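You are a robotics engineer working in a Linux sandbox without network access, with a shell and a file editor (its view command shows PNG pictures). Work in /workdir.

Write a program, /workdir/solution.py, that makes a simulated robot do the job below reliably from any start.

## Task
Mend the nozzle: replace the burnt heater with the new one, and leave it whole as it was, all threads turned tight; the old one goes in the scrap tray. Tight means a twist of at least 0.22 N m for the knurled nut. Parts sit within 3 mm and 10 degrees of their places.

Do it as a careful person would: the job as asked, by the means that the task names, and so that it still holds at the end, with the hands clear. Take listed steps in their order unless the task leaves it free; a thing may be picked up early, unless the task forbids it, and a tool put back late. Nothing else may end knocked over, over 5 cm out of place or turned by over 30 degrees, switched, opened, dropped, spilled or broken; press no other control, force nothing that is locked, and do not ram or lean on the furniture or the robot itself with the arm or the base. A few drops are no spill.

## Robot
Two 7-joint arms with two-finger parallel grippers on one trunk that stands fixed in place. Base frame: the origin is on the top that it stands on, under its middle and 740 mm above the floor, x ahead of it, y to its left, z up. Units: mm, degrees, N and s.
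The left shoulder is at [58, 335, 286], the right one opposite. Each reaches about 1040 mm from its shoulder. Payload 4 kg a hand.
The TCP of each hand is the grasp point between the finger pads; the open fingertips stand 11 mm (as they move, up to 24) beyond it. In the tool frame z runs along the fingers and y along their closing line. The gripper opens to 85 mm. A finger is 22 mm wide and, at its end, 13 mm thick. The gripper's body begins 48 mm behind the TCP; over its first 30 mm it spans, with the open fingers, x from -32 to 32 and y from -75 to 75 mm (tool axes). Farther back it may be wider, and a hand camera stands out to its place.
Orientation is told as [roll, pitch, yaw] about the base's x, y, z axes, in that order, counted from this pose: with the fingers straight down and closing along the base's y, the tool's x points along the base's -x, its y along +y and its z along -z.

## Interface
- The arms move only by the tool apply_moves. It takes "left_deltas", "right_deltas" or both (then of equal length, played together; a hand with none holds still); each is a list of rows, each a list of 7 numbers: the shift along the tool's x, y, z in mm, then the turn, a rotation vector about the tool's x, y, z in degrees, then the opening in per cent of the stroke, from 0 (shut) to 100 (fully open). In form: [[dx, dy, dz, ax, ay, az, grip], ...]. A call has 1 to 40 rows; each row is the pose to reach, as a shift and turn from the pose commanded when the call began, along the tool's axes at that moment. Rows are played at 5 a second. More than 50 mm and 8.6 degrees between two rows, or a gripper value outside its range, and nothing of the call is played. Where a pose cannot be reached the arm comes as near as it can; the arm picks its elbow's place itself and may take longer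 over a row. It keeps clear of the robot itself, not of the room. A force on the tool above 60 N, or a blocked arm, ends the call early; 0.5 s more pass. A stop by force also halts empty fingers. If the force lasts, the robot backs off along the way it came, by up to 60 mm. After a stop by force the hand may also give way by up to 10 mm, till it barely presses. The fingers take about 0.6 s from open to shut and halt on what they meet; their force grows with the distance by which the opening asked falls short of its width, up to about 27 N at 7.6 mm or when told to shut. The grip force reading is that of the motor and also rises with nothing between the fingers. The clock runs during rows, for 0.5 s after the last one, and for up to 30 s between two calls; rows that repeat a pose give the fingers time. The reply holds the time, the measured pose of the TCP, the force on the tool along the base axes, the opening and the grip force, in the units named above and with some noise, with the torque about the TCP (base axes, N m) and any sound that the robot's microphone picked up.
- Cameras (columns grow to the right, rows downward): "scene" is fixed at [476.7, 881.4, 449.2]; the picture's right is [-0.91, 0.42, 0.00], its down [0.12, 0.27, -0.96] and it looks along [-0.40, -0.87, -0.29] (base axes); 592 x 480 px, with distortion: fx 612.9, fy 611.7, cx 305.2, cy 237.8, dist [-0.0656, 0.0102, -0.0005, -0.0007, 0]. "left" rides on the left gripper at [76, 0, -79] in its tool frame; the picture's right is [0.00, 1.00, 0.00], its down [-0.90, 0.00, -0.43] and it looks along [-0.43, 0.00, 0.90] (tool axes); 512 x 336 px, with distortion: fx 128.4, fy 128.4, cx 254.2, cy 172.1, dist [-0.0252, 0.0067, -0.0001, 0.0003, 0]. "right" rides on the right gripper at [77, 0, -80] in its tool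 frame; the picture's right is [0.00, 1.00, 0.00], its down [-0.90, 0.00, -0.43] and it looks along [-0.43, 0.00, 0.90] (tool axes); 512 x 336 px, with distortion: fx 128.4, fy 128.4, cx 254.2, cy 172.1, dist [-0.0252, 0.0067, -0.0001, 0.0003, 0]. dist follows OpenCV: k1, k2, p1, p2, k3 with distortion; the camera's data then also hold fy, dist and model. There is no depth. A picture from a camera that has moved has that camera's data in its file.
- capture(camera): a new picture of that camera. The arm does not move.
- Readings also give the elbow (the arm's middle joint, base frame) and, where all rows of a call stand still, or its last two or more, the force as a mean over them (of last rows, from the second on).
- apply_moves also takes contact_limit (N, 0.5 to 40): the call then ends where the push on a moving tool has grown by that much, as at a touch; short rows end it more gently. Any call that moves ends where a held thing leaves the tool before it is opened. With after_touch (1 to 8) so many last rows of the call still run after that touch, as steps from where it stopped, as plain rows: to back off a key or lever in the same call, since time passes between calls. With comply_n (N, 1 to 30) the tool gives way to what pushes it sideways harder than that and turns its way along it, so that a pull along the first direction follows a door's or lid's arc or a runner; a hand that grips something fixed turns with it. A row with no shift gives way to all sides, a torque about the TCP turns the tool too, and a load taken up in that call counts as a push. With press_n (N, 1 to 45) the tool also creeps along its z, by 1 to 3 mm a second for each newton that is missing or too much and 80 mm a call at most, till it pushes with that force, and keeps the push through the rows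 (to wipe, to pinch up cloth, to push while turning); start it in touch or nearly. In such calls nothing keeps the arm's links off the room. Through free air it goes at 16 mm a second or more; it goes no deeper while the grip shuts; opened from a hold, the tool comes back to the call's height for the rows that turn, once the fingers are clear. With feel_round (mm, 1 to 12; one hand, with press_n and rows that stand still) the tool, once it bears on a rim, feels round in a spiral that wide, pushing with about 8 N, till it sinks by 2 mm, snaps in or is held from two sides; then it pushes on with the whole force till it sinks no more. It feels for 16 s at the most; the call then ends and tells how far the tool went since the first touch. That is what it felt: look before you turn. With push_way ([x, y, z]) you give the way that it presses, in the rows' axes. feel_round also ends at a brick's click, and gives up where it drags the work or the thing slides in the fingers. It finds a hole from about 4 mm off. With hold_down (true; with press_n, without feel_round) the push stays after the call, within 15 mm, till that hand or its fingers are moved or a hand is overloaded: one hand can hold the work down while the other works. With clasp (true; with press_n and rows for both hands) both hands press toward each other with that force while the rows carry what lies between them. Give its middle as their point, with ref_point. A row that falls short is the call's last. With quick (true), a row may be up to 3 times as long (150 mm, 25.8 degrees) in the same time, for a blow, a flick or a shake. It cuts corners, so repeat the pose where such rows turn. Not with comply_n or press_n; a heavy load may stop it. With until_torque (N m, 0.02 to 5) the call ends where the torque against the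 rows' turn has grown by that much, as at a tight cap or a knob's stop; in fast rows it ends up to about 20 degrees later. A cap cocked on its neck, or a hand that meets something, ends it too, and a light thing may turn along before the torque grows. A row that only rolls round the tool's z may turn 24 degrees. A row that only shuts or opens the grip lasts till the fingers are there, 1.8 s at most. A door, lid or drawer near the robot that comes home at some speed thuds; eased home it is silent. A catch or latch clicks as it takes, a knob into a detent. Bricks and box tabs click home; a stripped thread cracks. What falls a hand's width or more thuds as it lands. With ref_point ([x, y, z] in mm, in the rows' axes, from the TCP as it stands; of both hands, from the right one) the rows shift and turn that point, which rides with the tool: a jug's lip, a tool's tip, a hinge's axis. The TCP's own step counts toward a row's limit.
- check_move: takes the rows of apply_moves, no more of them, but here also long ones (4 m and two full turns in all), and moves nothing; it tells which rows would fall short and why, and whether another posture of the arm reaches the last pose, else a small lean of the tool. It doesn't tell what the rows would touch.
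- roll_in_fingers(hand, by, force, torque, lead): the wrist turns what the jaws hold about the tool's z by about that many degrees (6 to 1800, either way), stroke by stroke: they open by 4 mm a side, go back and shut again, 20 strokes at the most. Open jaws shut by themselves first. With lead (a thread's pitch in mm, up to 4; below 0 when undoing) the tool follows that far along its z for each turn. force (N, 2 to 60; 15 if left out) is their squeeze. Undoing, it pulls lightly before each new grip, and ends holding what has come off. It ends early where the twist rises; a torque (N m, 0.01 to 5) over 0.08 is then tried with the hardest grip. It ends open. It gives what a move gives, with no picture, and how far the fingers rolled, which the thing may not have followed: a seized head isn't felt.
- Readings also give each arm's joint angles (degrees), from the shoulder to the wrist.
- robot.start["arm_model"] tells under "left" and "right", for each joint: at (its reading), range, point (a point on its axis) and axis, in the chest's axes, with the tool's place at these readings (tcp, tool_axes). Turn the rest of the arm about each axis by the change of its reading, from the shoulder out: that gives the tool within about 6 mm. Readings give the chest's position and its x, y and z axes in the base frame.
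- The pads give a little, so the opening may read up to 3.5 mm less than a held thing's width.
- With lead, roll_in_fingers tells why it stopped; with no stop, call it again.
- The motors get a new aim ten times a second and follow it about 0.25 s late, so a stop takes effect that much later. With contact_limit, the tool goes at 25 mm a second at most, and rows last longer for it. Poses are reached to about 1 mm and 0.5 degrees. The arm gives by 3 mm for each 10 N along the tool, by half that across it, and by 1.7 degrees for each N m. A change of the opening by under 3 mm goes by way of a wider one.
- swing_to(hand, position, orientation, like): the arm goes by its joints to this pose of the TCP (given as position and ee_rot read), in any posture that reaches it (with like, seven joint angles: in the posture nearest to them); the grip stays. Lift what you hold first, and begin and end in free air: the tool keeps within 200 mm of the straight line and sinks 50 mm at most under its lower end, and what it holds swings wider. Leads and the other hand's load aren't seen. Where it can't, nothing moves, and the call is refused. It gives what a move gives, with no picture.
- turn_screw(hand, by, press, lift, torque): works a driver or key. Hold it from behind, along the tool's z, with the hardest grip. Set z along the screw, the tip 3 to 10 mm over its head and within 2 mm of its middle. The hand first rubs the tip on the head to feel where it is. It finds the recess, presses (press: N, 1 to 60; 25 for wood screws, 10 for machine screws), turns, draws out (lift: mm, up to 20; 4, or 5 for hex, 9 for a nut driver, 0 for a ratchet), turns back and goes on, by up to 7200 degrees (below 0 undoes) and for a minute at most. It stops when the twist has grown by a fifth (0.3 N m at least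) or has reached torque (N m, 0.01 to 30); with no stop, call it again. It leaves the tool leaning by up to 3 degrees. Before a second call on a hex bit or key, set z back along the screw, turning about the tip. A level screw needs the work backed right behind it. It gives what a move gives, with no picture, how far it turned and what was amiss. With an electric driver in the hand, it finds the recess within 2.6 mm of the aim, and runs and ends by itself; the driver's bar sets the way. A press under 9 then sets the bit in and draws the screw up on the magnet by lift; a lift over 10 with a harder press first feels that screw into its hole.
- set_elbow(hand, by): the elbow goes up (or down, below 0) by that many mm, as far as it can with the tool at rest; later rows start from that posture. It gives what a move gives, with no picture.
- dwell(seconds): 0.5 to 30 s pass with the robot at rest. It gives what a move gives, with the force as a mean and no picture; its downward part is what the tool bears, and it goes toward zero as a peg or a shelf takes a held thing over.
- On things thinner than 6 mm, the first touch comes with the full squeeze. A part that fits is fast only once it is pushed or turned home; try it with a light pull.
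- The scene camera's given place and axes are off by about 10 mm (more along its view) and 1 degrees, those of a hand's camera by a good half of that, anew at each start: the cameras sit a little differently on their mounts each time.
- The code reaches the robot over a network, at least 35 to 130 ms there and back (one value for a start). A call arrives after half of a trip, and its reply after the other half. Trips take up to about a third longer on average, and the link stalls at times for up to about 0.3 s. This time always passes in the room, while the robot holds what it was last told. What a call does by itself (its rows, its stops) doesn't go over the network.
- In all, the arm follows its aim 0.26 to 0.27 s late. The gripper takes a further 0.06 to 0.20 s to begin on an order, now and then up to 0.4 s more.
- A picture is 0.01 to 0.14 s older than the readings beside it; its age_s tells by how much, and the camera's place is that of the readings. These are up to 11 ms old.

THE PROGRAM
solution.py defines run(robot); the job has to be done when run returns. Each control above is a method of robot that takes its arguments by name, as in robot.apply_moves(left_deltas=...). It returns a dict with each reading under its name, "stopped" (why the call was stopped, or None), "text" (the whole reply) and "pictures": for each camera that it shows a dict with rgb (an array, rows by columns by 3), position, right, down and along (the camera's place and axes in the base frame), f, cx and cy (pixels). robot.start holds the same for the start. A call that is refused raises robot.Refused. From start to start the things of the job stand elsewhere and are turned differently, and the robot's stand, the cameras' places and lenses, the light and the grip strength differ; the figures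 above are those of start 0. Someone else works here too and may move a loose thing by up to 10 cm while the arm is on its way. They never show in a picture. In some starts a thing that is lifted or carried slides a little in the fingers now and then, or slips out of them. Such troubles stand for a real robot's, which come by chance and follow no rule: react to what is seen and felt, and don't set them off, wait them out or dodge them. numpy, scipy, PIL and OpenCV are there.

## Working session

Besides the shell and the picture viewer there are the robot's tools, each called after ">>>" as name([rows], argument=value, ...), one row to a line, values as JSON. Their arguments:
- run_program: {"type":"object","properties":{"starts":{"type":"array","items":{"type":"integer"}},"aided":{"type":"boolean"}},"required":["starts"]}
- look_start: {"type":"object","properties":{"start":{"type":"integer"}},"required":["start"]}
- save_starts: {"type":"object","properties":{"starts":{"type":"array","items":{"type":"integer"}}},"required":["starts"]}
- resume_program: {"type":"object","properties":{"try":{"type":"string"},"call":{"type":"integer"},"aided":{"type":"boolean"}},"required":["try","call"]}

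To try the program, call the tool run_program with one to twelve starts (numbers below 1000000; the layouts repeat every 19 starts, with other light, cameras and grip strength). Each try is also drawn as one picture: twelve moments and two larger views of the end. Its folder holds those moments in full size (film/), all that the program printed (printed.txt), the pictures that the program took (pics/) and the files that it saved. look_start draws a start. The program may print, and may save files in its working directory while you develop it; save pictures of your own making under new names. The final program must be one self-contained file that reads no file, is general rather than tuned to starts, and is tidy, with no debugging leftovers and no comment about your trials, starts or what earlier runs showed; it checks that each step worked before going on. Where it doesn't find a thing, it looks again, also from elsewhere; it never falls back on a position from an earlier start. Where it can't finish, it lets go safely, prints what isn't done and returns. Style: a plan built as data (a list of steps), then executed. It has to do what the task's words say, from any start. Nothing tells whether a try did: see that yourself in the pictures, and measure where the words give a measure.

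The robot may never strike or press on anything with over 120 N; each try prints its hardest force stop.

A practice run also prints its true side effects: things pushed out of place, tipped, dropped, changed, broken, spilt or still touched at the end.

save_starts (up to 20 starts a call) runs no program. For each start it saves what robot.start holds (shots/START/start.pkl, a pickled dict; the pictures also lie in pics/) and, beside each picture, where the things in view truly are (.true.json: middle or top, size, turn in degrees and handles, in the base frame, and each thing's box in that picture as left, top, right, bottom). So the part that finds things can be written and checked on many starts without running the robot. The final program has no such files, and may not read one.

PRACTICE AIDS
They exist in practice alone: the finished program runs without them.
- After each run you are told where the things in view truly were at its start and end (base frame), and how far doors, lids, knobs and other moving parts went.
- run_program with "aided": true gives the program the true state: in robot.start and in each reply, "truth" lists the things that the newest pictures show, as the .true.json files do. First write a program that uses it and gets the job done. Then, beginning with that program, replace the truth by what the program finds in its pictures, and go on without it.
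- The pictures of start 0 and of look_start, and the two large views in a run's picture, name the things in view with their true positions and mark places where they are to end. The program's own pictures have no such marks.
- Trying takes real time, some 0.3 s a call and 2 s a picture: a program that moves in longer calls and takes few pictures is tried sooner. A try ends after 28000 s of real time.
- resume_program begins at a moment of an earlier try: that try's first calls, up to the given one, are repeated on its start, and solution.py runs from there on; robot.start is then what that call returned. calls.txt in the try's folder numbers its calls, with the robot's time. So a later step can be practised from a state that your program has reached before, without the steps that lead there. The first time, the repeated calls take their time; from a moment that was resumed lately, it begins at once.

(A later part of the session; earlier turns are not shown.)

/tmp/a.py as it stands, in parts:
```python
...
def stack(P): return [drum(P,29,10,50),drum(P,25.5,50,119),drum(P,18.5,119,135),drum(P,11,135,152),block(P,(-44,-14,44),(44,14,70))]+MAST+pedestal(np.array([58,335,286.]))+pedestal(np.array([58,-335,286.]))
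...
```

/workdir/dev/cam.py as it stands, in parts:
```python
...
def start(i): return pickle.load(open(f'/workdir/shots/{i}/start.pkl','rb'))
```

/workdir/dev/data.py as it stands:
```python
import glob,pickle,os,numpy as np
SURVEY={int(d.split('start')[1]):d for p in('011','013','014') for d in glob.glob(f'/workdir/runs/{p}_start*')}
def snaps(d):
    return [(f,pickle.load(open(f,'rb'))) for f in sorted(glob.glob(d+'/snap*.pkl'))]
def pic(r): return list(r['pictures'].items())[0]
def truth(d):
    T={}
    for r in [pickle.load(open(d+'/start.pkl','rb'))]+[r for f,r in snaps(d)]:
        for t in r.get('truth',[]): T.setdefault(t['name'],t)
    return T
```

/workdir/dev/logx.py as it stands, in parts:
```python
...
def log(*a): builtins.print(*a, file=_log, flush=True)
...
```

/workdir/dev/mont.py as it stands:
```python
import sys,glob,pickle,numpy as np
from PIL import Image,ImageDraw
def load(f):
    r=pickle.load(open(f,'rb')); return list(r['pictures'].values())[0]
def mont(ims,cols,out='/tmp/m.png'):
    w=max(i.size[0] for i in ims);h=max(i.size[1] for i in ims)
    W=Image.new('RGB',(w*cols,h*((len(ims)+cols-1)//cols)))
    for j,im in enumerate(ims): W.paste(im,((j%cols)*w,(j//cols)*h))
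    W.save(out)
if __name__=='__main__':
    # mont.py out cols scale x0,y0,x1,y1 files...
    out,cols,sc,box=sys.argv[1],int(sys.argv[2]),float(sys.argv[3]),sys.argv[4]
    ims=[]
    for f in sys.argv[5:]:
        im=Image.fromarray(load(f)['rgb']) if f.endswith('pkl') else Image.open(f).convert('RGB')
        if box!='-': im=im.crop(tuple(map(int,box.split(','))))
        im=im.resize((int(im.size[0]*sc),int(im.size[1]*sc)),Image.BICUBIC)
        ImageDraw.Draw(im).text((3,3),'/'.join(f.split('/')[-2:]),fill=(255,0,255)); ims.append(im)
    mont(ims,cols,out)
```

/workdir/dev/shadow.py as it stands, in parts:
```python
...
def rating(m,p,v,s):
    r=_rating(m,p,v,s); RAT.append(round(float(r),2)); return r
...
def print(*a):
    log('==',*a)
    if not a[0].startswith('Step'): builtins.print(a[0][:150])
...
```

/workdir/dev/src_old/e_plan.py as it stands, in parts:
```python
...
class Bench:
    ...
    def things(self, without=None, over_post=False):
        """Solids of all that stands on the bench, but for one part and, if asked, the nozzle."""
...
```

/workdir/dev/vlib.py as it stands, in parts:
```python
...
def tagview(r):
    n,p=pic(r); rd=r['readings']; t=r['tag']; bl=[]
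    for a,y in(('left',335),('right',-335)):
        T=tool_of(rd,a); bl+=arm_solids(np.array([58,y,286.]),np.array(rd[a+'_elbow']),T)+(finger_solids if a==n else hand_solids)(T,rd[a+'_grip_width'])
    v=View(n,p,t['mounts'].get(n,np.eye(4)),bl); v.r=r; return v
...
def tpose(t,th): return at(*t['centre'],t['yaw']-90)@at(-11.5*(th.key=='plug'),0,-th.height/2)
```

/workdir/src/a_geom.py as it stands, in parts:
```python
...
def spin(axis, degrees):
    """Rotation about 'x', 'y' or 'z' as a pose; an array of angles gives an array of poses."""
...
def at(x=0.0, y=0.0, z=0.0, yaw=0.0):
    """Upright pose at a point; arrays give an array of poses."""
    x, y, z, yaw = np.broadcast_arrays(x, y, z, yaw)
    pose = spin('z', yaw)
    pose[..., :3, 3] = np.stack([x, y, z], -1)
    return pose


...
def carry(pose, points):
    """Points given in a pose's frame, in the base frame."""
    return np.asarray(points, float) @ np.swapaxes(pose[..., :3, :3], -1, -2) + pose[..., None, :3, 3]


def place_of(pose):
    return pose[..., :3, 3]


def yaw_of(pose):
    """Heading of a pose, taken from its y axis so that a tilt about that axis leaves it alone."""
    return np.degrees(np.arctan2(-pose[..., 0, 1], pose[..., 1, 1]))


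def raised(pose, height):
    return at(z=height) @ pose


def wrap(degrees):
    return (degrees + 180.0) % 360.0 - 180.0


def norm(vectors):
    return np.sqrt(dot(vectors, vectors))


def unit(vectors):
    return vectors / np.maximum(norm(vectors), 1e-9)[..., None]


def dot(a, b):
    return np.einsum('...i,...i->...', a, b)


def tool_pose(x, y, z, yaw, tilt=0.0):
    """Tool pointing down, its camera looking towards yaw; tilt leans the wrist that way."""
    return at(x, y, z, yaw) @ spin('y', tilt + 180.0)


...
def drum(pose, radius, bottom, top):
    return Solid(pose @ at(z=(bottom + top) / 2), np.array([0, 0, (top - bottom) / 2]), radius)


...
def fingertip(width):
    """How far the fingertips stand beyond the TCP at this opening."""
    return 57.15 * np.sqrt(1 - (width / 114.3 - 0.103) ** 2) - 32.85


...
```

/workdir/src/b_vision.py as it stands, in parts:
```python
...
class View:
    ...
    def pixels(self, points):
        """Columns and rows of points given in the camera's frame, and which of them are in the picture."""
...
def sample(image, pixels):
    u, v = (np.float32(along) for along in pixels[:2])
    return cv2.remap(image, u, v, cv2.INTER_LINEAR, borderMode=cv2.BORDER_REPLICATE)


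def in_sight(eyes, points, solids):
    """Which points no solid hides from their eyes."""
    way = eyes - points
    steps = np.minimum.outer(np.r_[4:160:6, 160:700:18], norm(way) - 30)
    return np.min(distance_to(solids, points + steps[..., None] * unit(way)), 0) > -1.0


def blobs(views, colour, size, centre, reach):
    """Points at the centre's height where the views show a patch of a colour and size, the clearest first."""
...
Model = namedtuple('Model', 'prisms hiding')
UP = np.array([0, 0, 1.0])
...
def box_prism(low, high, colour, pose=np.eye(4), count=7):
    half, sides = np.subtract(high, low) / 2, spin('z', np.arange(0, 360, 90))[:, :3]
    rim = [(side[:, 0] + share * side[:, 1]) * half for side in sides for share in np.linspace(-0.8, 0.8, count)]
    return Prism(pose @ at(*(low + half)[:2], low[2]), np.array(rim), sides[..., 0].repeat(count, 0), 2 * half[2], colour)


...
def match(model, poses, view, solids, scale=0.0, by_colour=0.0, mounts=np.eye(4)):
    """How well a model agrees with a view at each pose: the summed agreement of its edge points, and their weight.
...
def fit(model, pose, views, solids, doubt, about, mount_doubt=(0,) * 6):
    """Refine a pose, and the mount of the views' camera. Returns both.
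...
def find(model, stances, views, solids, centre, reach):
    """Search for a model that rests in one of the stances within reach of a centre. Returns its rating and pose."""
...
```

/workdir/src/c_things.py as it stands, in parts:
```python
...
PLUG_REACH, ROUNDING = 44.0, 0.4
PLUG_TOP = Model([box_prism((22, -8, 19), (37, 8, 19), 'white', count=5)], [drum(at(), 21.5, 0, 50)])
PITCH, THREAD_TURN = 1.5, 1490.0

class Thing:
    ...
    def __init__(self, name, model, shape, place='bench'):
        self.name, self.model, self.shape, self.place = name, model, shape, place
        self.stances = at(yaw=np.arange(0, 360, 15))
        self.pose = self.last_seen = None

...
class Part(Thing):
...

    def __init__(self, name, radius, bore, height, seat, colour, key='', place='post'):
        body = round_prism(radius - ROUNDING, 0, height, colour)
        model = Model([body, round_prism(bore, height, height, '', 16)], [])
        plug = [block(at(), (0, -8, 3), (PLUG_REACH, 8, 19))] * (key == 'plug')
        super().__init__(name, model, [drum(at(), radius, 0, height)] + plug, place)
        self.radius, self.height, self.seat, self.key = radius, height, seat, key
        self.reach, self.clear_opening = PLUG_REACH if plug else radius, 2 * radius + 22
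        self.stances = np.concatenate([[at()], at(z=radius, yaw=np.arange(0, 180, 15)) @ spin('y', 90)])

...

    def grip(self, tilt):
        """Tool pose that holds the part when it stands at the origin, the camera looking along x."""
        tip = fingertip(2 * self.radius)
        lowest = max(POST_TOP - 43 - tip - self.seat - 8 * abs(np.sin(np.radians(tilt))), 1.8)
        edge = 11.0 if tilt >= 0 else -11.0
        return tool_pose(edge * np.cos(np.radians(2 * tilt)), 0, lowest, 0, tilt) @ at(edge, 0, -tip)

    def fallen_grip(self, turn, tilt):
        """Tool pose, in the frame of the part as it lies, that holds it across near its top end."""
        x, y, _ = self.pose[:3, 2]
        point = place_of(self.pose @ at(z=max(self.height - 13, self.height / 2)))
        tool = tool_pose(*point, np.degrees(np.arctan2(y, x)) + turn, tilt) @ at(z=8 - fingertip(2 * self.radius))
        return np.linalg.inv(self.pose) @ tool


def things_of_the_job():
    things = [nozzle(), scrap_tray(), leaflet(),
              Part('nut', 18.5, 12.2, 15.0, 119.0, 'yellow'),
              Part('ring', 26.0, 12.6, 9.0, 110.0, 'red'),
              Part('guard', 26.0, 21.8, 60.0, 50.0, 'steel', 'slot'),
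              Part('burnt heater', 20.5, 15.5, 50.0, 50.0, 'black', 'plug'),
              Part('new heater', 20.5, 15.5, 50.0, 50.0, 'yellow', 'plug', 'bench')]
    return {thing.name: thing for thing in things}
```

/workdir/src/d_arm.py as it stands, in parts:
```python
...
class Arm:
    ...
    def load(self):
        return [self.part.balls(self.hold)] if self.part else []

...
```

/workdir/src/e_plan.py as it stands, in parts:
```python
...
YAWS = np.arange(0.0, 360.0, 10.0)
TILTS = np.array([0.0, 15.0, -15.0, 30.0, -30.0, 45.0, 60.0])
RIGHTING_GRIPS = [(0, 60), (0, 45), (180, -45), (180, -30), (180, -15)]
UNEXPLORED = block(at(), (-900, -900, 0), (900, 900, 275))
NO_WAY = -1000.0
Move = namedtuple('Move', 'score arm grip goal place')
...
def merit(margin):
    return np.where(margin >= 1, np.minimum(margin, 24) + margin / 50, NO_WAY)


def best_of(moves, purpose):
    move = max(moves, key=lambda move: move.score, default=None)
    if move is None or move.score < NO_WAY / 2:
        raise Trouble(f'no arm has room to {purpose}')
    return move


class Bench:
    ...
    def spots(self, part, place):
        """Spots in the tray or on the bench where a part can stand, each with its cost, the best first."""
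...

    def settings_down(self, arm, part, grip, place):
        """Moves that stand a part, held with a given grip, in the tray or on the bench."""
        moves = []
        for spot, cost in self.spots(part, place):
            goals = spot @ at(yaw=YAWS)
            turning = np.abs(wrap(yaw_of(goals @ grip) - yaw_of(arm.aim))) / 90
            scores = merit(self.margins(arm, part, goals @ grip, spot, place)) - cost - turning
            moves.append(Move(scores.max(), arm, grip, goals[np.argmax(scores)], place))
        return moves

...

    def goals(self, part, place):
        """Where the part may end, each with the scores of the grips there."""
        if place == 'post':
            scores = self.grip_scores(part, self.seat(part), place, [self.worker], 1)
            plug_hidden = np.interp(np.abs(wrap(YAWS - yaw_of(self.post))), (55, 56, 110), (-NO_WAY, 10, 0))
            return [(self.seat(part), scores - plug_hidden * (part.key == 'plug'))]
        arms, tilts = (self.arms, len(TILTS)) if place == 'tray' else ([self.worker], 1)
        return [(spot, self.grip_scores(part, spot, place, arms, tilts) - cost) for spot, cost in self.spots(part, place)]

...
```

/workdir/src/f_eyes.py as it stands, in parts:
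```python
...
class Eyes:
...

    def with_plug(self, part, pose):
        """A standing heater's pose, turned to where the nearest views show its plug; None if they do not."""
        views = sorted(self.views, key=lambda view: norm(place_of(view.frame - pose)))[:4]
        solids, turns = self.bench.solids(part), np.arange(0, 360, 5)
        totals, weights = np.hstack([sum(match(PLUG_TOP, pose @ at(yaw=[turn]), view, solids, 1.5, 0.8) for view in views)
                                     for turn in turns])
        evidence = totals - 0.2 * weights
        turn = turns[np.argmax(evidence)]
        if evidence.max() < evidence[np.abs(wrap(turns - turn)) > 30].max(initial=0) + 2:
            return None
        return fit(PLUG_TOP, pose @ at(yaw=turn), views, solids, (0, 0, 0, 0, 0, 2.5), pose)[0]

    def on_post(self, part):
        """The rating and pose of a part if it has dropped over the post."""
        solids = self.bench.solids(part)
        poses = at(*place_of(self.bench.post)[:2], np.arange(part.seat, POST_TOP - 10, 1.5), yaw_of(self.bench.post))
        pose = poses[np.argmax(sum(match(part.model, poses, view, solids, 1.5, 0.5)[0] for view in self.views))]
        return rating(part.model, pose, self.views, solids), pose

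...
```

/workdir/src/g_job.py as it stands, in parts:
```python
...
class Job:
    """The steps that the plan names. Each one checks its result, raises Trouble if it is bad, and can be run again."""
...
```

```bash
cd /workdir && ls runs/020_start1 runs/019_start1 && cat runs/020_start1/log.txt | cut -c1-260 | head -80 && cat runs/020_start1/printed.txt | head -30; nproc
```

```text
runs/019_start1:
calls.txt
film
film.png
log.txt
pics
printed.txt
snap000_right.pkl
snap001_right.pkl
snap002_left.pkl
snap003_left.pkl
snap004_left.pkl
snap005_scene.pkl
snap006_left.pkl
snap007_left.pkl
snap008_left.pkl
snap009_left.pkl
snap010_left.pkl
snap011_left.pkl
snap012_left.pkl
snap013_left.pkl
snap014_left.pkl
snap015_left.pkl
snap016_left.pkl
snap017_left.pkl
snap018_left.pkl
snap019_left.pkl
snap020_left.pkl
snap021_left.pkl
snap022_left.pkl
solution.py
start.pkl

runs/020_start1:
calls.txt
film
film.png
log.txt
pics
printed.txt
snap000_left.pkl
snap001_left.pkl
snap002_left.pkl
snap003_left.pkl
snap004_left.pkl
snap005_left.pkl
solution.py
start.pkl
states.pkl
   #117 snap000_left
locate new heater FALLEN mid=[ 151.4 -344.7   20.5] axis=[0.98, -0.18, 0.0] truth={'name': 'heater', 'centre': [149.0, -356.0, 16.0], 'size': [41.0, 64.0, 50.0], 'yaw': -100.0, 'tilt': 90, 'foot_top_z': [-15.0, 47.0]} bench glimpse=[ 151.4 -344.7   20.5] [0.51
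   #119 apply l t302/7 p[206.9 -188.6 305.5] r[-0.2 -30.1 -110.0] F[-0.9 -0.4 -0.6] T0.02 w65.2 q[89 20 38 94 -44 59 -105]  
   #120 snap001_left
locate new heater FALLEN mid=[ 150.8 -344.7   20.5] axis=[0.98, -0.18, 0.0] truth={'name': 'heater', 'centre': [149.0, -356.0, 16.0], 'size': [41.0, 64.0, 50.0], 'yaw': -100.0, 'tilt': 90, 'foot_top_z': [-15.0, 47.0]} bench glimpse=[ 150.8 -344.7   20.5] [0.5,
   #122 apply l t306/14 p[189.9 -323.1 97.9] r[-0.1 -29.9 -150.1] F[0.0 -0.5 0.5] T-0.01 w65.2 q[74 58 21 61 -52 71 -72]  
   #123 snap002_left
locate new heater FALLEN mid=[ 150.9 -344.6   20.5] axis=[0.98, -0.18, 0.0] truth={'name': 'heater', 'centre': [149.0, -356.0, 16.0], 'size': [41.0, 64.0, 50.0], 'yaw': -100.0, 'tilt': 90, 'foot_top_z': [-15.0, 47.0]} bench glimpse=[ 150.9 -344.6   20.5] [0.56
   #125 apply l t314/24 p[193.2 -329.7 98.1] r[0.0 30.2 20.1] F[-0.2 0.1 0.2] T0.00 w65.2 q[56 65 -27 48 -6 70 94]  
   #126 snap003_left
locate new heater FALLEN mid=[ 150.7 -344.6   20.5] axis=[0.98, -0.18, 0.0] truth={'name': 'heater', 'centre': [149.0, -356.0, 16.0], 'size': [41.0, 64.0, 50.0], 'yaw': -100.0, 'tilt': 90, 'foot_top_z': [-15.0, 47.0]} bench glimpse=[ 150.7 -344.6   20.5] [0.57
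   #128 apply l t322/33 p[174.6 -340.2 107.3] r[0.0 -15.2 -169.9] F[0.6 0.6 0.5] T0.00 w65.2 q[78 64 15 39 -28 82 -76]  
   #129 snap004_left
locate new heater FALLEN mid=[ 150.8 -344.6   20.5] axis=[0.98, -0.18, 0.0] truth={'name': 'heater', 'centre': [149.0, -356.0, 16.0], 'size': [41.0, 64.0, 50.0], 'yaw': -100.0, 'tilt': 90, 'foot_top_z': [-15.0, 47.0]} bench glimpse=[ 150.8 -344.6   20.5] [0.58
   #131 apply l t329/43 p[250.0 -48.7 112.9] r[-0.3 -29.9 90.3] F[0.6 -0.3 0.2] T0.01 w73.9 q[72 48 4 78 8 82 18]  
   #132 snap005_left
confirm False guard at [250.3 -42.    0. ] err [ -7.7 -62.    0. ] yaw 1.2 tilt 0.0/0 moved [0. 0. 0.] [0.16] 0.1s
Traceback (most recent call last):
  File "solution.py", line 1495, in run
    try: _run(SPY)
         ~~~~^^^^^
  File "solution.py", line 1379, in run
    job = Job(robot)
  File "solution.py", line 1482, in init
    if RESUME: setstate(J,RESUME); SPY.calls=RESUME['call']; J.recover(); prelude(J)
                                                                          ~~~~~~~^^^
  File "solution.py", line 1511, in prelude
    J.pick(p,Move(0,a,grip,None,'bench'))
    ~~~~~~^^^^^^^^^^^^^^^^^^^^^^^^^^^^^^^
  File "solution.py", line 1174, in pick
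    self.confirm(part)
    ~~~~~~~~~~~~^^^^^^
  File "solution.py", line 1145, in confirm
    raise Trouble(f'the {thing.name} is not where it was')
<run_path>.Trouble: the guard is not where it was

                     ~~~~~~~^^^
  File "solution.py", line 1511, in prelude
    J.pick(p,Move(0,a,grip,None,'bench'))
    ~~~~~~^^^^^^^^^^^^^^^^^^^^^^^^^^^^^^^
  File "solution.py", line 1174, in pick
    self.confirm(part)
    ~~~~~~~~~~~~^^^^^^
  File "solution.py", line 1145, in confirm
    raise Trouble(f'the {thing.name} is not where it was')
<run_path>.Trouble: the guard is not where it was

2
```

```bash
cd /workdir && python - <<'E'
exec(open('/workdir/dev/vlib.py').read())
ims=[]
for d,ks in (('019_start1',(8,9,10,11,17,18)),('020_start1',(5,))):
  for f,r in snaps('runs/'+d):
    k=int(f.split('snap')[1][:3])
    if k not in ks: continue
    v=tagview(r); g=things_of_the_job()['guard']; P=tpose(r['known']['heat guard'],g)
    u,w,_=v.pixels(carry(np.linalg.inv(v.frame)@P,[(0,0,30)])); x0,y0=int(u[0]-40),int(w[0]-40)
    ims.append(Image.fromarray(v.picture['rgb']).crop((x0,y0,x0+80,y0+80)).resize((320,320),Image.BICUBIC))
mont(ims,4)
E
```

```text
(no output)
```

View /tmp/m.png

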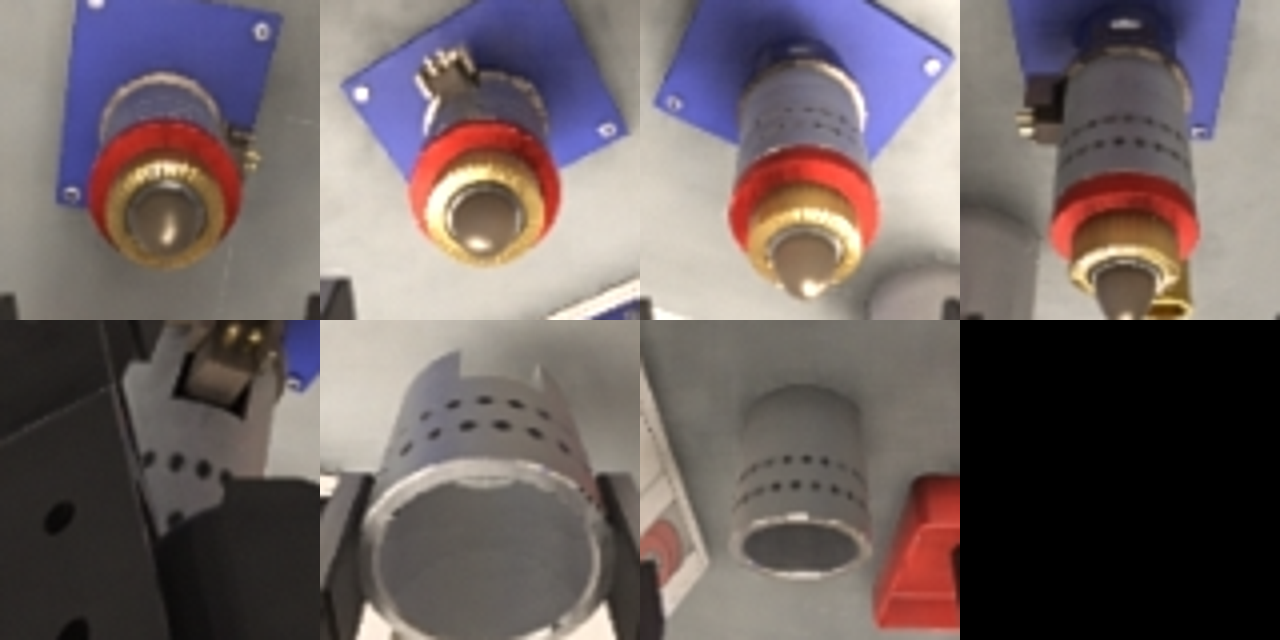

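```bash
cd /workdir
python - <<'E'
exec(open('/workdir/dev/vlib.py').read())
ims=[]
for d,ks in (('019_start1',(10,11,18,19)),('020_start1',(5,))):
  for f,r in snaps('runs/'+d):
    k=int(f.split('snap')[1][:3])
    if k not in ks: continue
    v=tagview(r); g=things_of_the_job()['guard']; P=tpose(r['known']['heat guard'],g)
    if k<12 and d[2]=='9': v.frame=v.frame@snaps('runs/'+d)[19][1]['tag']['mounts']['left']
    th,z=np.meshgrid(np.radians(np.arange(-180,180,1.)),np.arange(65,-5,-0.5))
    pts=np.stack([26*np.cos(th),26*np.sin(th),z],-1)
    px=v.pixels(carry(np.linalg.inv(v.frame)@P,pts))
    eye=place_of(np.linalg.inv(P)@v.frame); facing=dot(unit(eye-pts),pts*(1,1,0))/26
    im=sample(v.picture['rgb'],px)*(facing>0)[...,None]
    im[10]=im[130]=im[70]=(255,0,0)
    ims.append(Image.fromarray(im.astype(np.uint8)).resize((720,280),Image.BICUBIC)); print(d,k,eye,facing.max())
mont(ims,2)
E
```

```text
019_start1 10 [-98.73 -62.69 202.37] 0.5520544469829519
019_start1 11 [   0.03 -149.75  168.4 ] 0.7673778064450035
019_start1 18 [ 72.62  14.35 136.88] 0.5555603576004902
019_start1 19 [ 70.52  14.19 192.74] 0.338368027735214
020_start1 5 [  3.71 170.93 143.1 ] 0.8803722784993061
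```

View /tmp/m.png

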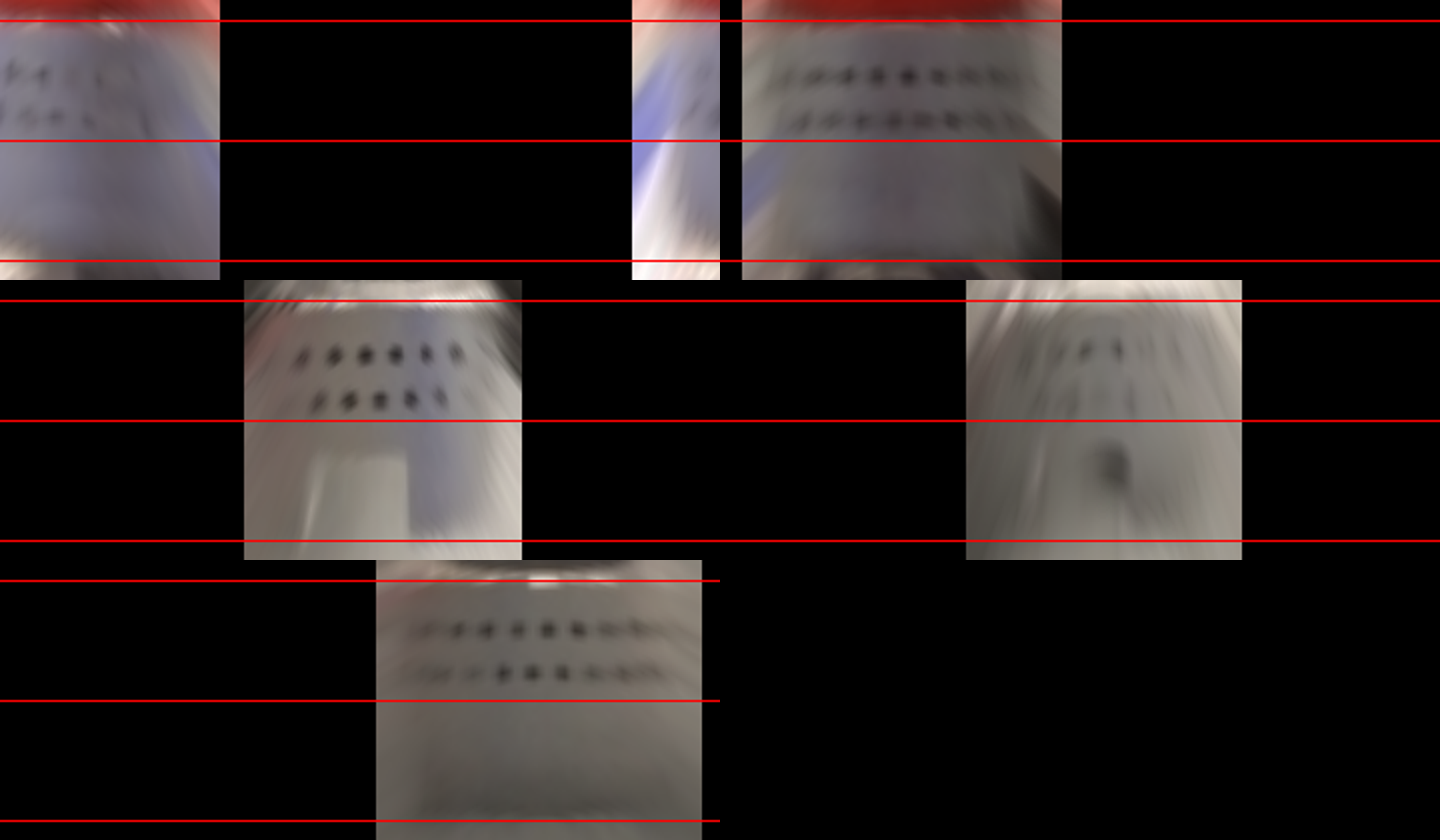

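```bash
cd /workdir && cp -r src dev/src_v1 && python - <<'E'
import re
def sub(f,a,b,n=1):
    s=open(f).read(); assert s.count(a)>=1,(f,a); open(f,'w').write(s.replace(a,b) if n==0 else s.replace(a,b,n))
f='src/c_things.py'
sub(f,"""PLUG_TOP = Model([box_prism((22, -8, 19), (37, 8, 19), 'white', count=5)], [drum(at(), 21.5, 0, 50)])
""","""HOLE_ROWS = (35.0, 46.3)
""")
sub(f,"""    def __init__(self, name, radius, bore, height, seat, colour, key='', place='post'):
""","""    def __init__(self, name, radius, bore, height, seat, colour, key='', plug_colour='', place='post'):
""")
sub(f,"""        self.reach, self.clear_opening =""","""        self.plug_colour, self.tumbled = plug_colour, False
        self.reach, self.clear_opening =""")
sub(f,"""    def grip(self, tilt):""","""    def plug_face(self, pose):
        \"\"\"Model of that face of the plug which looks up at a pose.\"\"\"
        face = max(at(z=11) @ spin('x', (0, 90, 180, 270)), key=lambda face: (pose @ face)[2, 2])
        return Model([box_prism((22, -8, 8), (37, 8, 8), self.plug_colour, face, 5)], [drum(at(), 21.5, 0, 50)])

    def end_over_end(self, pose):
        return pose @ at(z=self.height) @ spin('x', 180)

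    def grip(self, tilt):""")
s=open(f).read()
a=s.index("    def fallen_grip"); b=s.index("def things_of_the_job")
s=s[:a]+'''    def fallen_frame(self):
        """Upright frame in which a quarter turn about y, from x to z, brings the fallen part nearer to standing."""
        x, y, _ = self.pose[:3, 0 if self.pose[2, 2] < -0.5 else 2]
        return at(*self.middle(self.pose), np.degrees(np.arctan2(y, x)))

    def fallen_grip(self, turn, tilt):
        """Tool pose, in the frame of the fallen part, that holds it across near the end that is or will be up."""
        from_end = min(13, self.height / 2)
        point = place_of(self.pose @ at(z=from_end if self.pose[2, 2] < -0.5 else self.height - from_end))
        tool = tool_pose(*point, yaw_of(self.fallen_frame()) + turn, tilt) @ at(z=8 - fingertip(2 * self.radius))
        return np.linalg.inv(self.pose) @ tool

    def stance_after(self, turn):
        """The pose of the fallen part when it has been turned by 0 or 90 degrees and rests at the origin."""
        stance = spin('y', -turn) @ np.linalg.inv(self.fallen_frame()) @ self.pose
        return raised(stance, self.height / 2 if abs(stance[2, 2]) > 0.5 else self.radius)


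'''+s[b:]
s=s.replace("50.0, 'black', 'plug'),","50.0, 'black', 'plug', 'black'),").replace("'yellow', 'plug', 'bench')]","'yellow', 'plug', 'white', 'bench')]")
open(f,'w').write(s)

f='src/e_plan.py'
sub(f,"RIGHTING_GRIPS = [(0, 60), (0, 45), (180, -45), (180, -30), (180, -15)]\n","RIGHTING_GRIPS = [(0, 45), (0, 60), (180, -45), (180, -30)]\nSHIFTING_GRIPS = [(turn, tilt) for turn in (0, 180) for tilt in (0, 30, -30)]\n")
s=open(f).read()
a=s.index("    def settings_down"); b=s.index("    def goals(")
s=s[:a]+'''    def settings_down(self, arm, part, grips, place, stance):
        """Moves that set a part down in a stance with the first of the grips, so that there is room for all of them."""
        moves = []
        for spot, cost in self.spots(part, place):
            goals = spot @ at(yaw=YAWS) @ stance
            margins = np.min([self.margins(arm, part, goals @ grip, spot, place) for grip in grips], 0)
            scores = merit(margins) - cost - np.abs(wrap(yaw_of(goals @ grips[0]) - yaw_of(arm.aim))) / 90
            moves.append(Move(scores.max(), arm, grips[0], goals[np.argmax(scores)], place))
        return moves

    def move_from_hand(self, arm, place):
        """The best move for a part that is held already: to the tray if that is its place, or else to the bench."""
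        grip, places = np.linalg.inv(arm.hold), ['bench'] + ['tray'] * (place == 'tray')
        stance = arm.part.stance_after(0) if arm.part.fallen else np.eye(4)
        moves = [move._replace(score=move.score + 100 * (where == place))
                 for where in places for move in self.settings_down(arm, arm.part, [grip], where, stance)]
        return best_of(moves, f'put the {arm.part.name} down')

    def righting_move(self, part):
        """The best move that turns a fallen part towards standing, or else takes it to where there is room for that."""
        moves = []
        for turn, grips, onward in (90, RIGHTING_GRIPS, []), (0, SHIFTING_GRIPS, RIGHTING_GRIPS[:1]):
            onward, stance = [part.fallen_grip(*grip) for grip in onward], part.stance_after(turn)
            for arm, grip in product(self.arms, (part.fallen_grip(*grip) for grip in grips)):
                first = merit(self.margins(arm, part, part.pose @ grip, part.pose, 'bench'))
                if first > NO_WAY / 2:
                    cost = 8 * (arm is not self.worker)
                    moves += [move._replace(score=min(move.score, first) + (move.score + first) / 10 - cost)
                              for move in self.settings_down(arm, part, [grip] + onward, 'bench', stance)]
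            if any(move.score > -5 for move in moves):
                break
        return best_of(moves, f'stand the {part.name} up')

'''+s[b:]
open(f,'w').write(s)

f='src/f_eyes.py'
s=open(f).read()
a=s.index("    def with_plug"); b=s.index("    def on_post(")
s=s[:a]+'''    def nearest_views(self, pose):
        return sorted(self.views, key=lambda view: norm(place_of(view.frame - pose)))[:4]

    def with_plug(self, part, *poses):
        """That one of a heater's poses, turned about its axis, at which the views show its plug; None if in doubt."""
        views, solids = self.nearest_views(poses[0]), self.bench.solids(part)
        poses = np.concatenate([pose @ at(yaw=np.arange(0, 360, 5)) for pose in poses])
        tips = place_of(poses @ at(37, 0, 11))
        poses, tips = poses[tips[:, 2] > 3], tips[tips[:, 2] > 3]
        evidence = np.array([sum(match(part.plug_face(pose), pose[None], view, solids, 1.5, 0.8)[:, 0] for view in views)
                             for pose in poses]) @ (1, -0.2)
        best = np.argmax(evidence)
        if evidence[best] < evidence[norm(tips - tips[best]) > 20].max(initial=0) + 2:
            return None
        return fit(part.plug_face(poses[best]), poses[best], views, solids, (0, 0, 0, 0, 0, 2.5), poses[best])[0]

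    def holes_shown(self, guard, pose):
        """How much darker the views show a guard at a pose along its rows of holes than beside them."""
        normals = spin('z', np.arange(0, 360, 3))[:, :3, 0]
        heights = np.add.outer(np.add.outer((0, -5.5, 5.5), np.arange(-2, 2.5)), HOLE_ROWS)
        points = carry(pose, guard.radius * normals + heights[..., None, None] * UP)
        total = weight = 0.0
        for view in self.nearest_views(pose):
            eye, middle = place_of(view.frame), points[0, 2, 0]
            facing = dot(unit(eye - middle), normals @ pose[:3, :3].T)
            weights = (facing > 0.45) * in_sight(eye, middle, self.bench.solids(guard) + view.blockers)
            pixels = view.pixels(carry(np.linalg.inv(view.frame), points.reshape(-1, len(normals), 3)))
            row, below, above = np.log(sample(view.rgb, pixels).mean(-1) + 0.05).reshape(points.shape[:-1])
            weights = weights * pixels[2].all(0) / norm(eye - middle) ** 2
            total, weight = total + (np.minimum(below, above) - row) @ weights, weight + weights.sum()
        return np.max(np.min(total, -1)) / (weight + 1e-4)

    def turned_right(self, part, pose):
        """A part's pose with its top and its plug where the views show them; None if they leave doubt."""
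        ways = [pose, part.end_over_end(pose)][:1 + (part.tumbled or pose[2, 2] < 0.5)]
        if part.key == 'plug':
            return self.with_plug(part, *ways)
        if part.key == 'slot' and len(ways) > 1:
            shown = [self.holes_shown(part, way) for way in ways]
            return ways[np.argmax(shown)] if max(shown) > max(min(shown), 0) + 0.02 else None
        return pose

'''+s[b:]
open(f,'w').write(s)
E
python - <<'E'
exec(open('/workdir/dev/vlib.py').read())
S=snaps('runs/020_start1'); r0=S[0][1]
class R: start=pickle.load(open('runs/019_start1/start.pkl','rb'))
J=Job(R); B=J.bench; E=J.eyes
for n,v in r0['tag']['things'].items(): p=B.things[n]; p.place,p.pose,p.last_seen=v
V=[tagview(r) for f,r in S]
h=B.things['new heater']
_max=None
for vs in ([0],[1],[2],[3],[4],[0,1],[0,1,2],[0,1,2,3,4]):
    E.views=[V[k] for k in vs]; g,P=find(h.model,h.stances,E.views,B.solids(h),h.last_seen,600)
    t=time.time(); Q=E.turned_right(h,P); print(vs,round(g,2),None if Q is None else (h.middle(Q),Q[:3,2],Q[:3,0]),'%.1f'%(time.time()-t))
g=B.things['guard']; g.tumbled=True
E.views=[V[5]]; gr,P=find(g.model,g.stances,E.views,B.solids(g),place_of(g.pose),600); print(gr,place_of(P),P[:3,2],S[5][1]['known']['heat guard'])
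for vs in ([5],[1],[0]):
    E.views=[V[k] for k in vs]; print(vs,[E.holes_shown(g,w) for w in (P,g.end_over_end(P))])
S=snaps('runs/019_start1')
for k in (19,20,21,22):
    E.views=[tagview(S[k][1])]; P=tpose(S[k][1]['known']['heat guard'],g); print(k,place_of(np.linalg.inv(P)@E.views[0].frame),[E.holes_shown(g,w) for w in (P,g.end_over_end(P))])
E
```

```text
[0] 0.51 (array([ 151.37, -344.74,   20.5 ]), array([-0.98,  0.18, -0.  ]), array([-0.16, -0.87, -0.47])) 0.2
[1] 0.42 None 0.2
[2] 0.6 (array([ 152.02, -344.05,   20.5 ]), array([-0.99,  0.16, -0.  ]), array([-0.15, -0.89, -0.44])) 0.2
[3] 0.56 None 0.2
[4] 0.57 (array([ 150.95, -344.4 ,   20.5 ]), array([-0.99,  0.15, -0.  ]), array([-0.13, -0.9 , -0.42])) 0.2
[0, 1] 0.5 None 0.4
[0, 1, 2] 0.56 (array([ 150.94, -344.61,   20.5 ]), array([-0.98,  0.18, -0.  ]), array([-0.16, -0.86, -0.49])) 0.6
[0, 1, 2, 3, 4] 0.58 (array([ 150.82, -344.56,   20.5 ]), array([-0.98,  0.18, -0.  ]), array([-0.16, -0.87, -0.47])) 0.8
0.32023139827781255 [148.11 115.08   0.  ] [0. 0. 1.] {'name': 'heat guard', 'centre': [258.0, 20.0, 30.0], 'size': [52.0, 52.0, 60.0], 'yaw': -91.0, 'tilt': 0, 'foot_top_z': [0.0, 60.0]}
[5] [np.float64(-0.0698935903675615), np.float64(-0.1401994051299788)]
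[1] [np.float64(0.0), np.float64(0.0)]
[0] [np.float64(0.0), np.float64(0.0)]
19 [ 70.52  14.19 192.74] [np.float64(0.0), np.float64(0.0)]
20 [ 52.91 -90.85 175.06] [np.float64(0.0), np.float64(0.0)]
21 [ 53.4  -91.61 176.71] [np.float64(0.0), np.float64(0.0)]
22 [  6.68 371.32 191.78] [np.float64(0.0), np.float64(0.0)]
```

```bash
cd /workdir && cat > /tmp/t1.py <<'E'
exec(open('/workdir/dev/vlib.py').read())
S=snaps('runs/020_start1'); r0=S[0][1]
class R: start=pickle.load(open('runs/019_start1/start.pkl','rb'))
J=Job(R); B=J.bench; E=J.eyes
for n,v in r0['tag']['things'].items(): p=B.things[n]; p.place,p.pose,p.last_seen=v
V=[tagview(r) for f,r in S]
g=B.things['guard']; v=V[5]; P=tpose(S[5][1]['known']['heat guard'],g)
print(rating(g.model,P,[v],B.solids(g)),blobs([v],'steel',26,np.r_[place_of(g.pose)[:2],30],600)[:12])
im=Image.fromarray(v.picture['rgb']).resize((1024,672),Image.BICUBIC); d=ImageDraw.Draw(im)
for p in ((148,115,30),(258,20,30)):
    u,w,_=v.pixels(carry(np.linalg.inv(v.frame),[p])); d.ellipse([2*u[0]-4,2*w[0]-4,2*u[0]+4,2*w[0]+4],outline=(0,255,0))
mont([im,Image.fromarray((255*v.maps['steel']).astype(np.uint8)).convert('RGB')],2)
E
python /tmp/t1.py
```

```text
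0.386663244058021 [[ 260.33   77.97   30.  ]
 [  75.33  -12.03   30.  ]
 [ 150.33  107.97   30.  ]
 [ 370.33  157.97   30.  ]
 [-289.67  342.97   30.  ]
 [-184.67  557.97   30.  ]
 [ -59.67    2.97   30.  ]
 [ 510.33  557.97   30.  ]
 [ -89.67   12.97   30.  ]
 [ -34.67  557.97   30.  ]
 [ 145.33 -132.03   30.  ]
 [-144.67  502.97   30.  ]]
```

View /tmp/m.png

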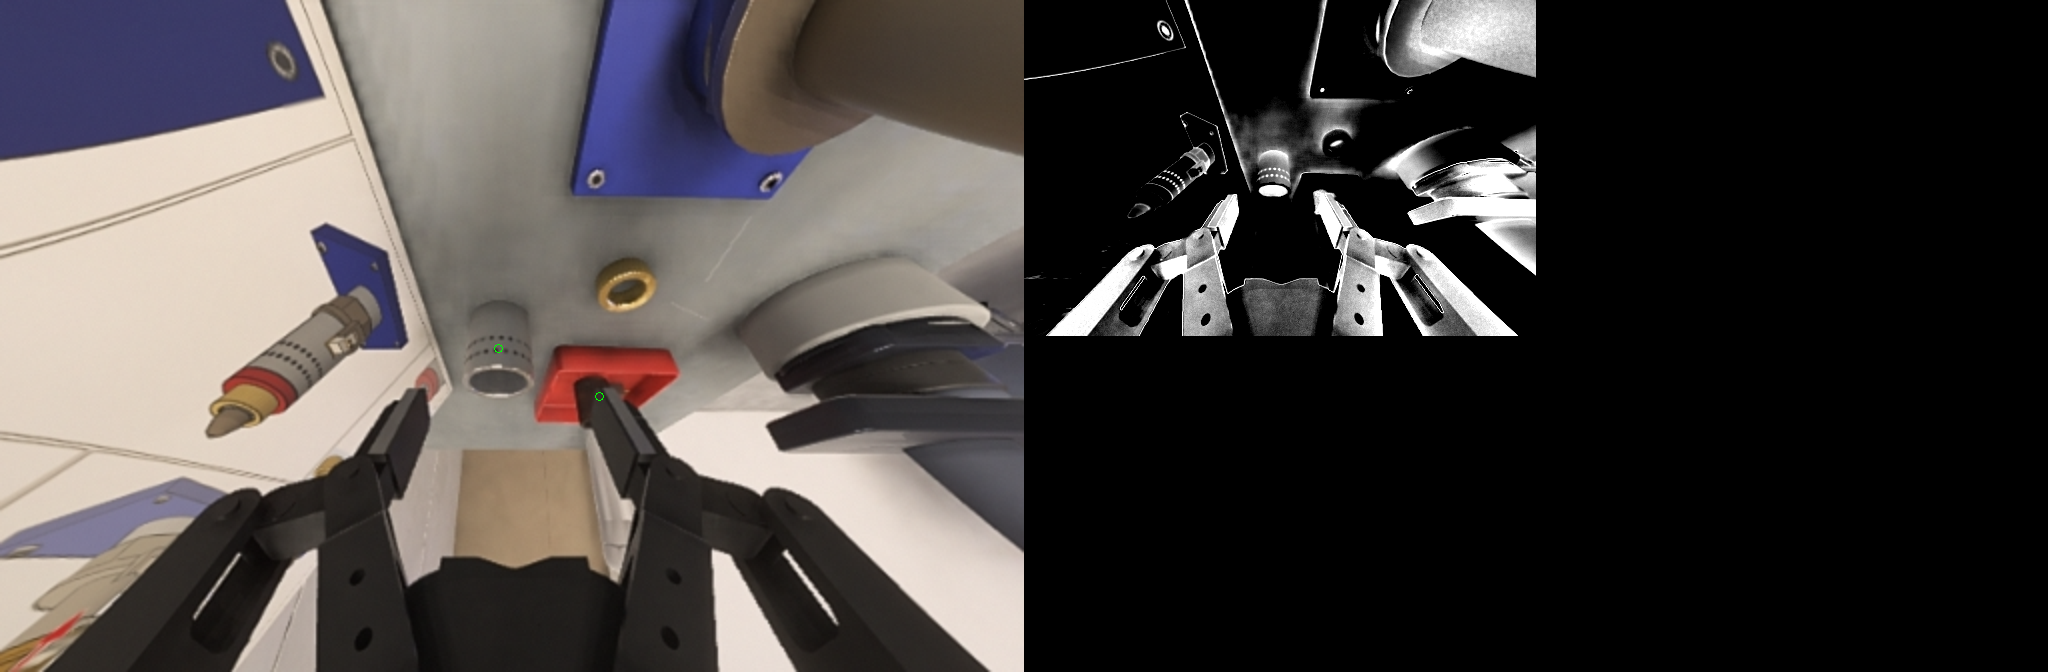

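```bash
cd /workdir && python - <<'E'
exec(open('/workdir/dev/vlib.py').read())
for d in ('019_start1','020_start1'):
    for f,r in snaps('runs/'+d)[-6:]:
        print(f[5:],[(t['name'][:9],t['centre'][:2]) for t in r['truth'] if t['name'] in('heat guard','clamp ring','knurled nut','heater')])
E
grep -n "left the tool" runs/016_start1/log.txt runs/019_start1/log.txt | cut -c1-330; grep -B3 "left the tool" runs/016_start1/log.txt | cut -c1-200; tail -5 runs/019_start1/calls.txt | cut -c1-200
```

```text
019_start1/snap017_left.pkl [('heater', [197.0, -363.0]), ('heat guar', [170.0, -150.0]), ('clamp rin', [61.0, -150.0]), ('knurled n', [170.0, -28.0])]
019_start1/snap018_left.pkl [('heater', [197.0, -363.0]), ('heat guar', [253.0, -40.0]), ('clamp rin', [61.0, -150.0]), ('knurled n', [170.0, -28.0])]
019_start1/snap019_left.pkl [('heater', [197.0, -363.0]), ('heat guar', [251.0, -42.0]), ('clamp rin', [61.0, -150.0]), ('knurled n', [170.0, -28.0])]
019_start1/snap020_left.pkl [('heater', [197.0, -363.0]), ('heat guar', [251.0, -42.0]), ('clamp rin', [61.0, -150.0]), ('knurled n', [170.0, -28.0])]
019_start1/snap021_left.pkl [('heater', [197.0, -363.0]), ('heat guar', [251.0, -42.0]), ('clamp rin', [61.0, -150.0]), ('knurled n', [170.0, -28.0])]
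019_start1/snap022_left.pkl [('heater', [197.0, -363.0]), ('heat guar', [251.0, -42.0]), ('clamp rin', [61.0, -150.0]), ('knurled n', [170.0, -28.0])]
020_start1/snap000_left.pkl [('heater', [149.0, -356.0]), ('heat guar', [251.0, -42.0]), ('clamp rin', [61.0, -150.0]), ('knurled n', [170.0, -28.0])]
020_start1/snap001_left.pkl [('heater', [149.0, -356.0]), ('heat guar', [251.0, -42.0]), ('clamp rin', [61.0, -150.0]), ('knurled n', [170.0, -28.0])]
020_start1/snap002_left.pkl [('heater', [149.0, -356.0]), ('heat guar', [251.0, -42.0]), ('clamp rin', [61.0, -150.0]), ('knurled n', [170.0, -28.0])]
020_start1/snap003_left.pkl [('heater', [149.0, -356.0]), ('heat guar', [251.0, -42.0]), ('clamp rin', [61.0, -150.0]), ('knurled n', [170.0, -28.0])]
020_start1/snap004_left.pkl [('heater', [149.0, -356.0]), ('heat guar', [251.0, -42.0]), ('clamp rin', [61.0, -150.0]), ('knurled n', [170.0, -28.0])]
020_start1/snap005_left.pkl [('heater', [149.0, -356.0]), ('heat guar', [258.0, 20.0]), ('clamp rin', [61.0, -150.0]), ('knurled n', [170.0, -28.0])]
runs/016_start1/log.txt:158:   #145 apply l t348 p[202.8 -249.9 188.7] r[0.0 0.1 74.0] F[-0.1 0.0 -1.2] T0.00 w0.0 q[62 49 -33 61 25 77 15] STOP 6 (left hand): the held thing left the tool; the commanded pose is now the measured one {'heard': 'thud' 'stopped in row 6 (left hand)': 'the held thing left the tool; the commanded pos
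runs/016_start1/log.txt:159:TROUBLE the left arm did not get there: stopped in row 6 (left hand): the held thing left the tool; the commanded pose is now the measured one
runs/019_start1/log.txt:152:   #115 apply l t298/400 p[201.5 -351.9 114.1] r[0.1 0.2 120.7] F[0.5 -0.1 -0.8] T0.02 w0.1 q[84 66 23 32 -21 84 -12] STOP 6: the held thing left the tool 
runs/019_start1/log.txt:153:== Trouble: the new heater did not come up: stopped in row 6 (left hand): the held thing left the tool; the commanded pose is now the measured one.
   #141 apply l t342 p[205.9 -258.3 21.6] r[-0.2 -0.1 69.7] F[0.6 -0.5 0.2] T0.01 w74.3 q[63 60 -29 68 30 58 16]  
   #142 apply l t343 p[205.9 -257.9 21.4] r[-0.2 -0.1 70.1] F[-0.15 -0.1 -0.14] T0.02 w50.2 q[63 60 -29 69 30 58 15]  
   #143 apply l t346 p[205.6 -258.2 76.6] r[-0.1 -0.1 70.1] F[-0.5 0.5 -0.6] T0.00 w50.2 q[62 57 -32 67 29 64 16]  
   #145 apply l t348 p[202.8 -249.9 188.7] r[0.0 0.1 74.0] F[-0.1 0.0 -1.2] T0.00 w0.0 q[62 49 -33 61 25 77 15] STOP 6 (left hand): the held thing left the tool; the commanded pose is now the measured
TROUBLE the left arm did not get there: stopped in row 6 (left hand): the held thing left the tool; the commanded pose is now the measured one
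113 293.8 s apply_moves
114 295.4 s apply_moves
115 298.0 s apply_moves
116 299.4 s apply_moves
117 300.7 s apply_moves
```

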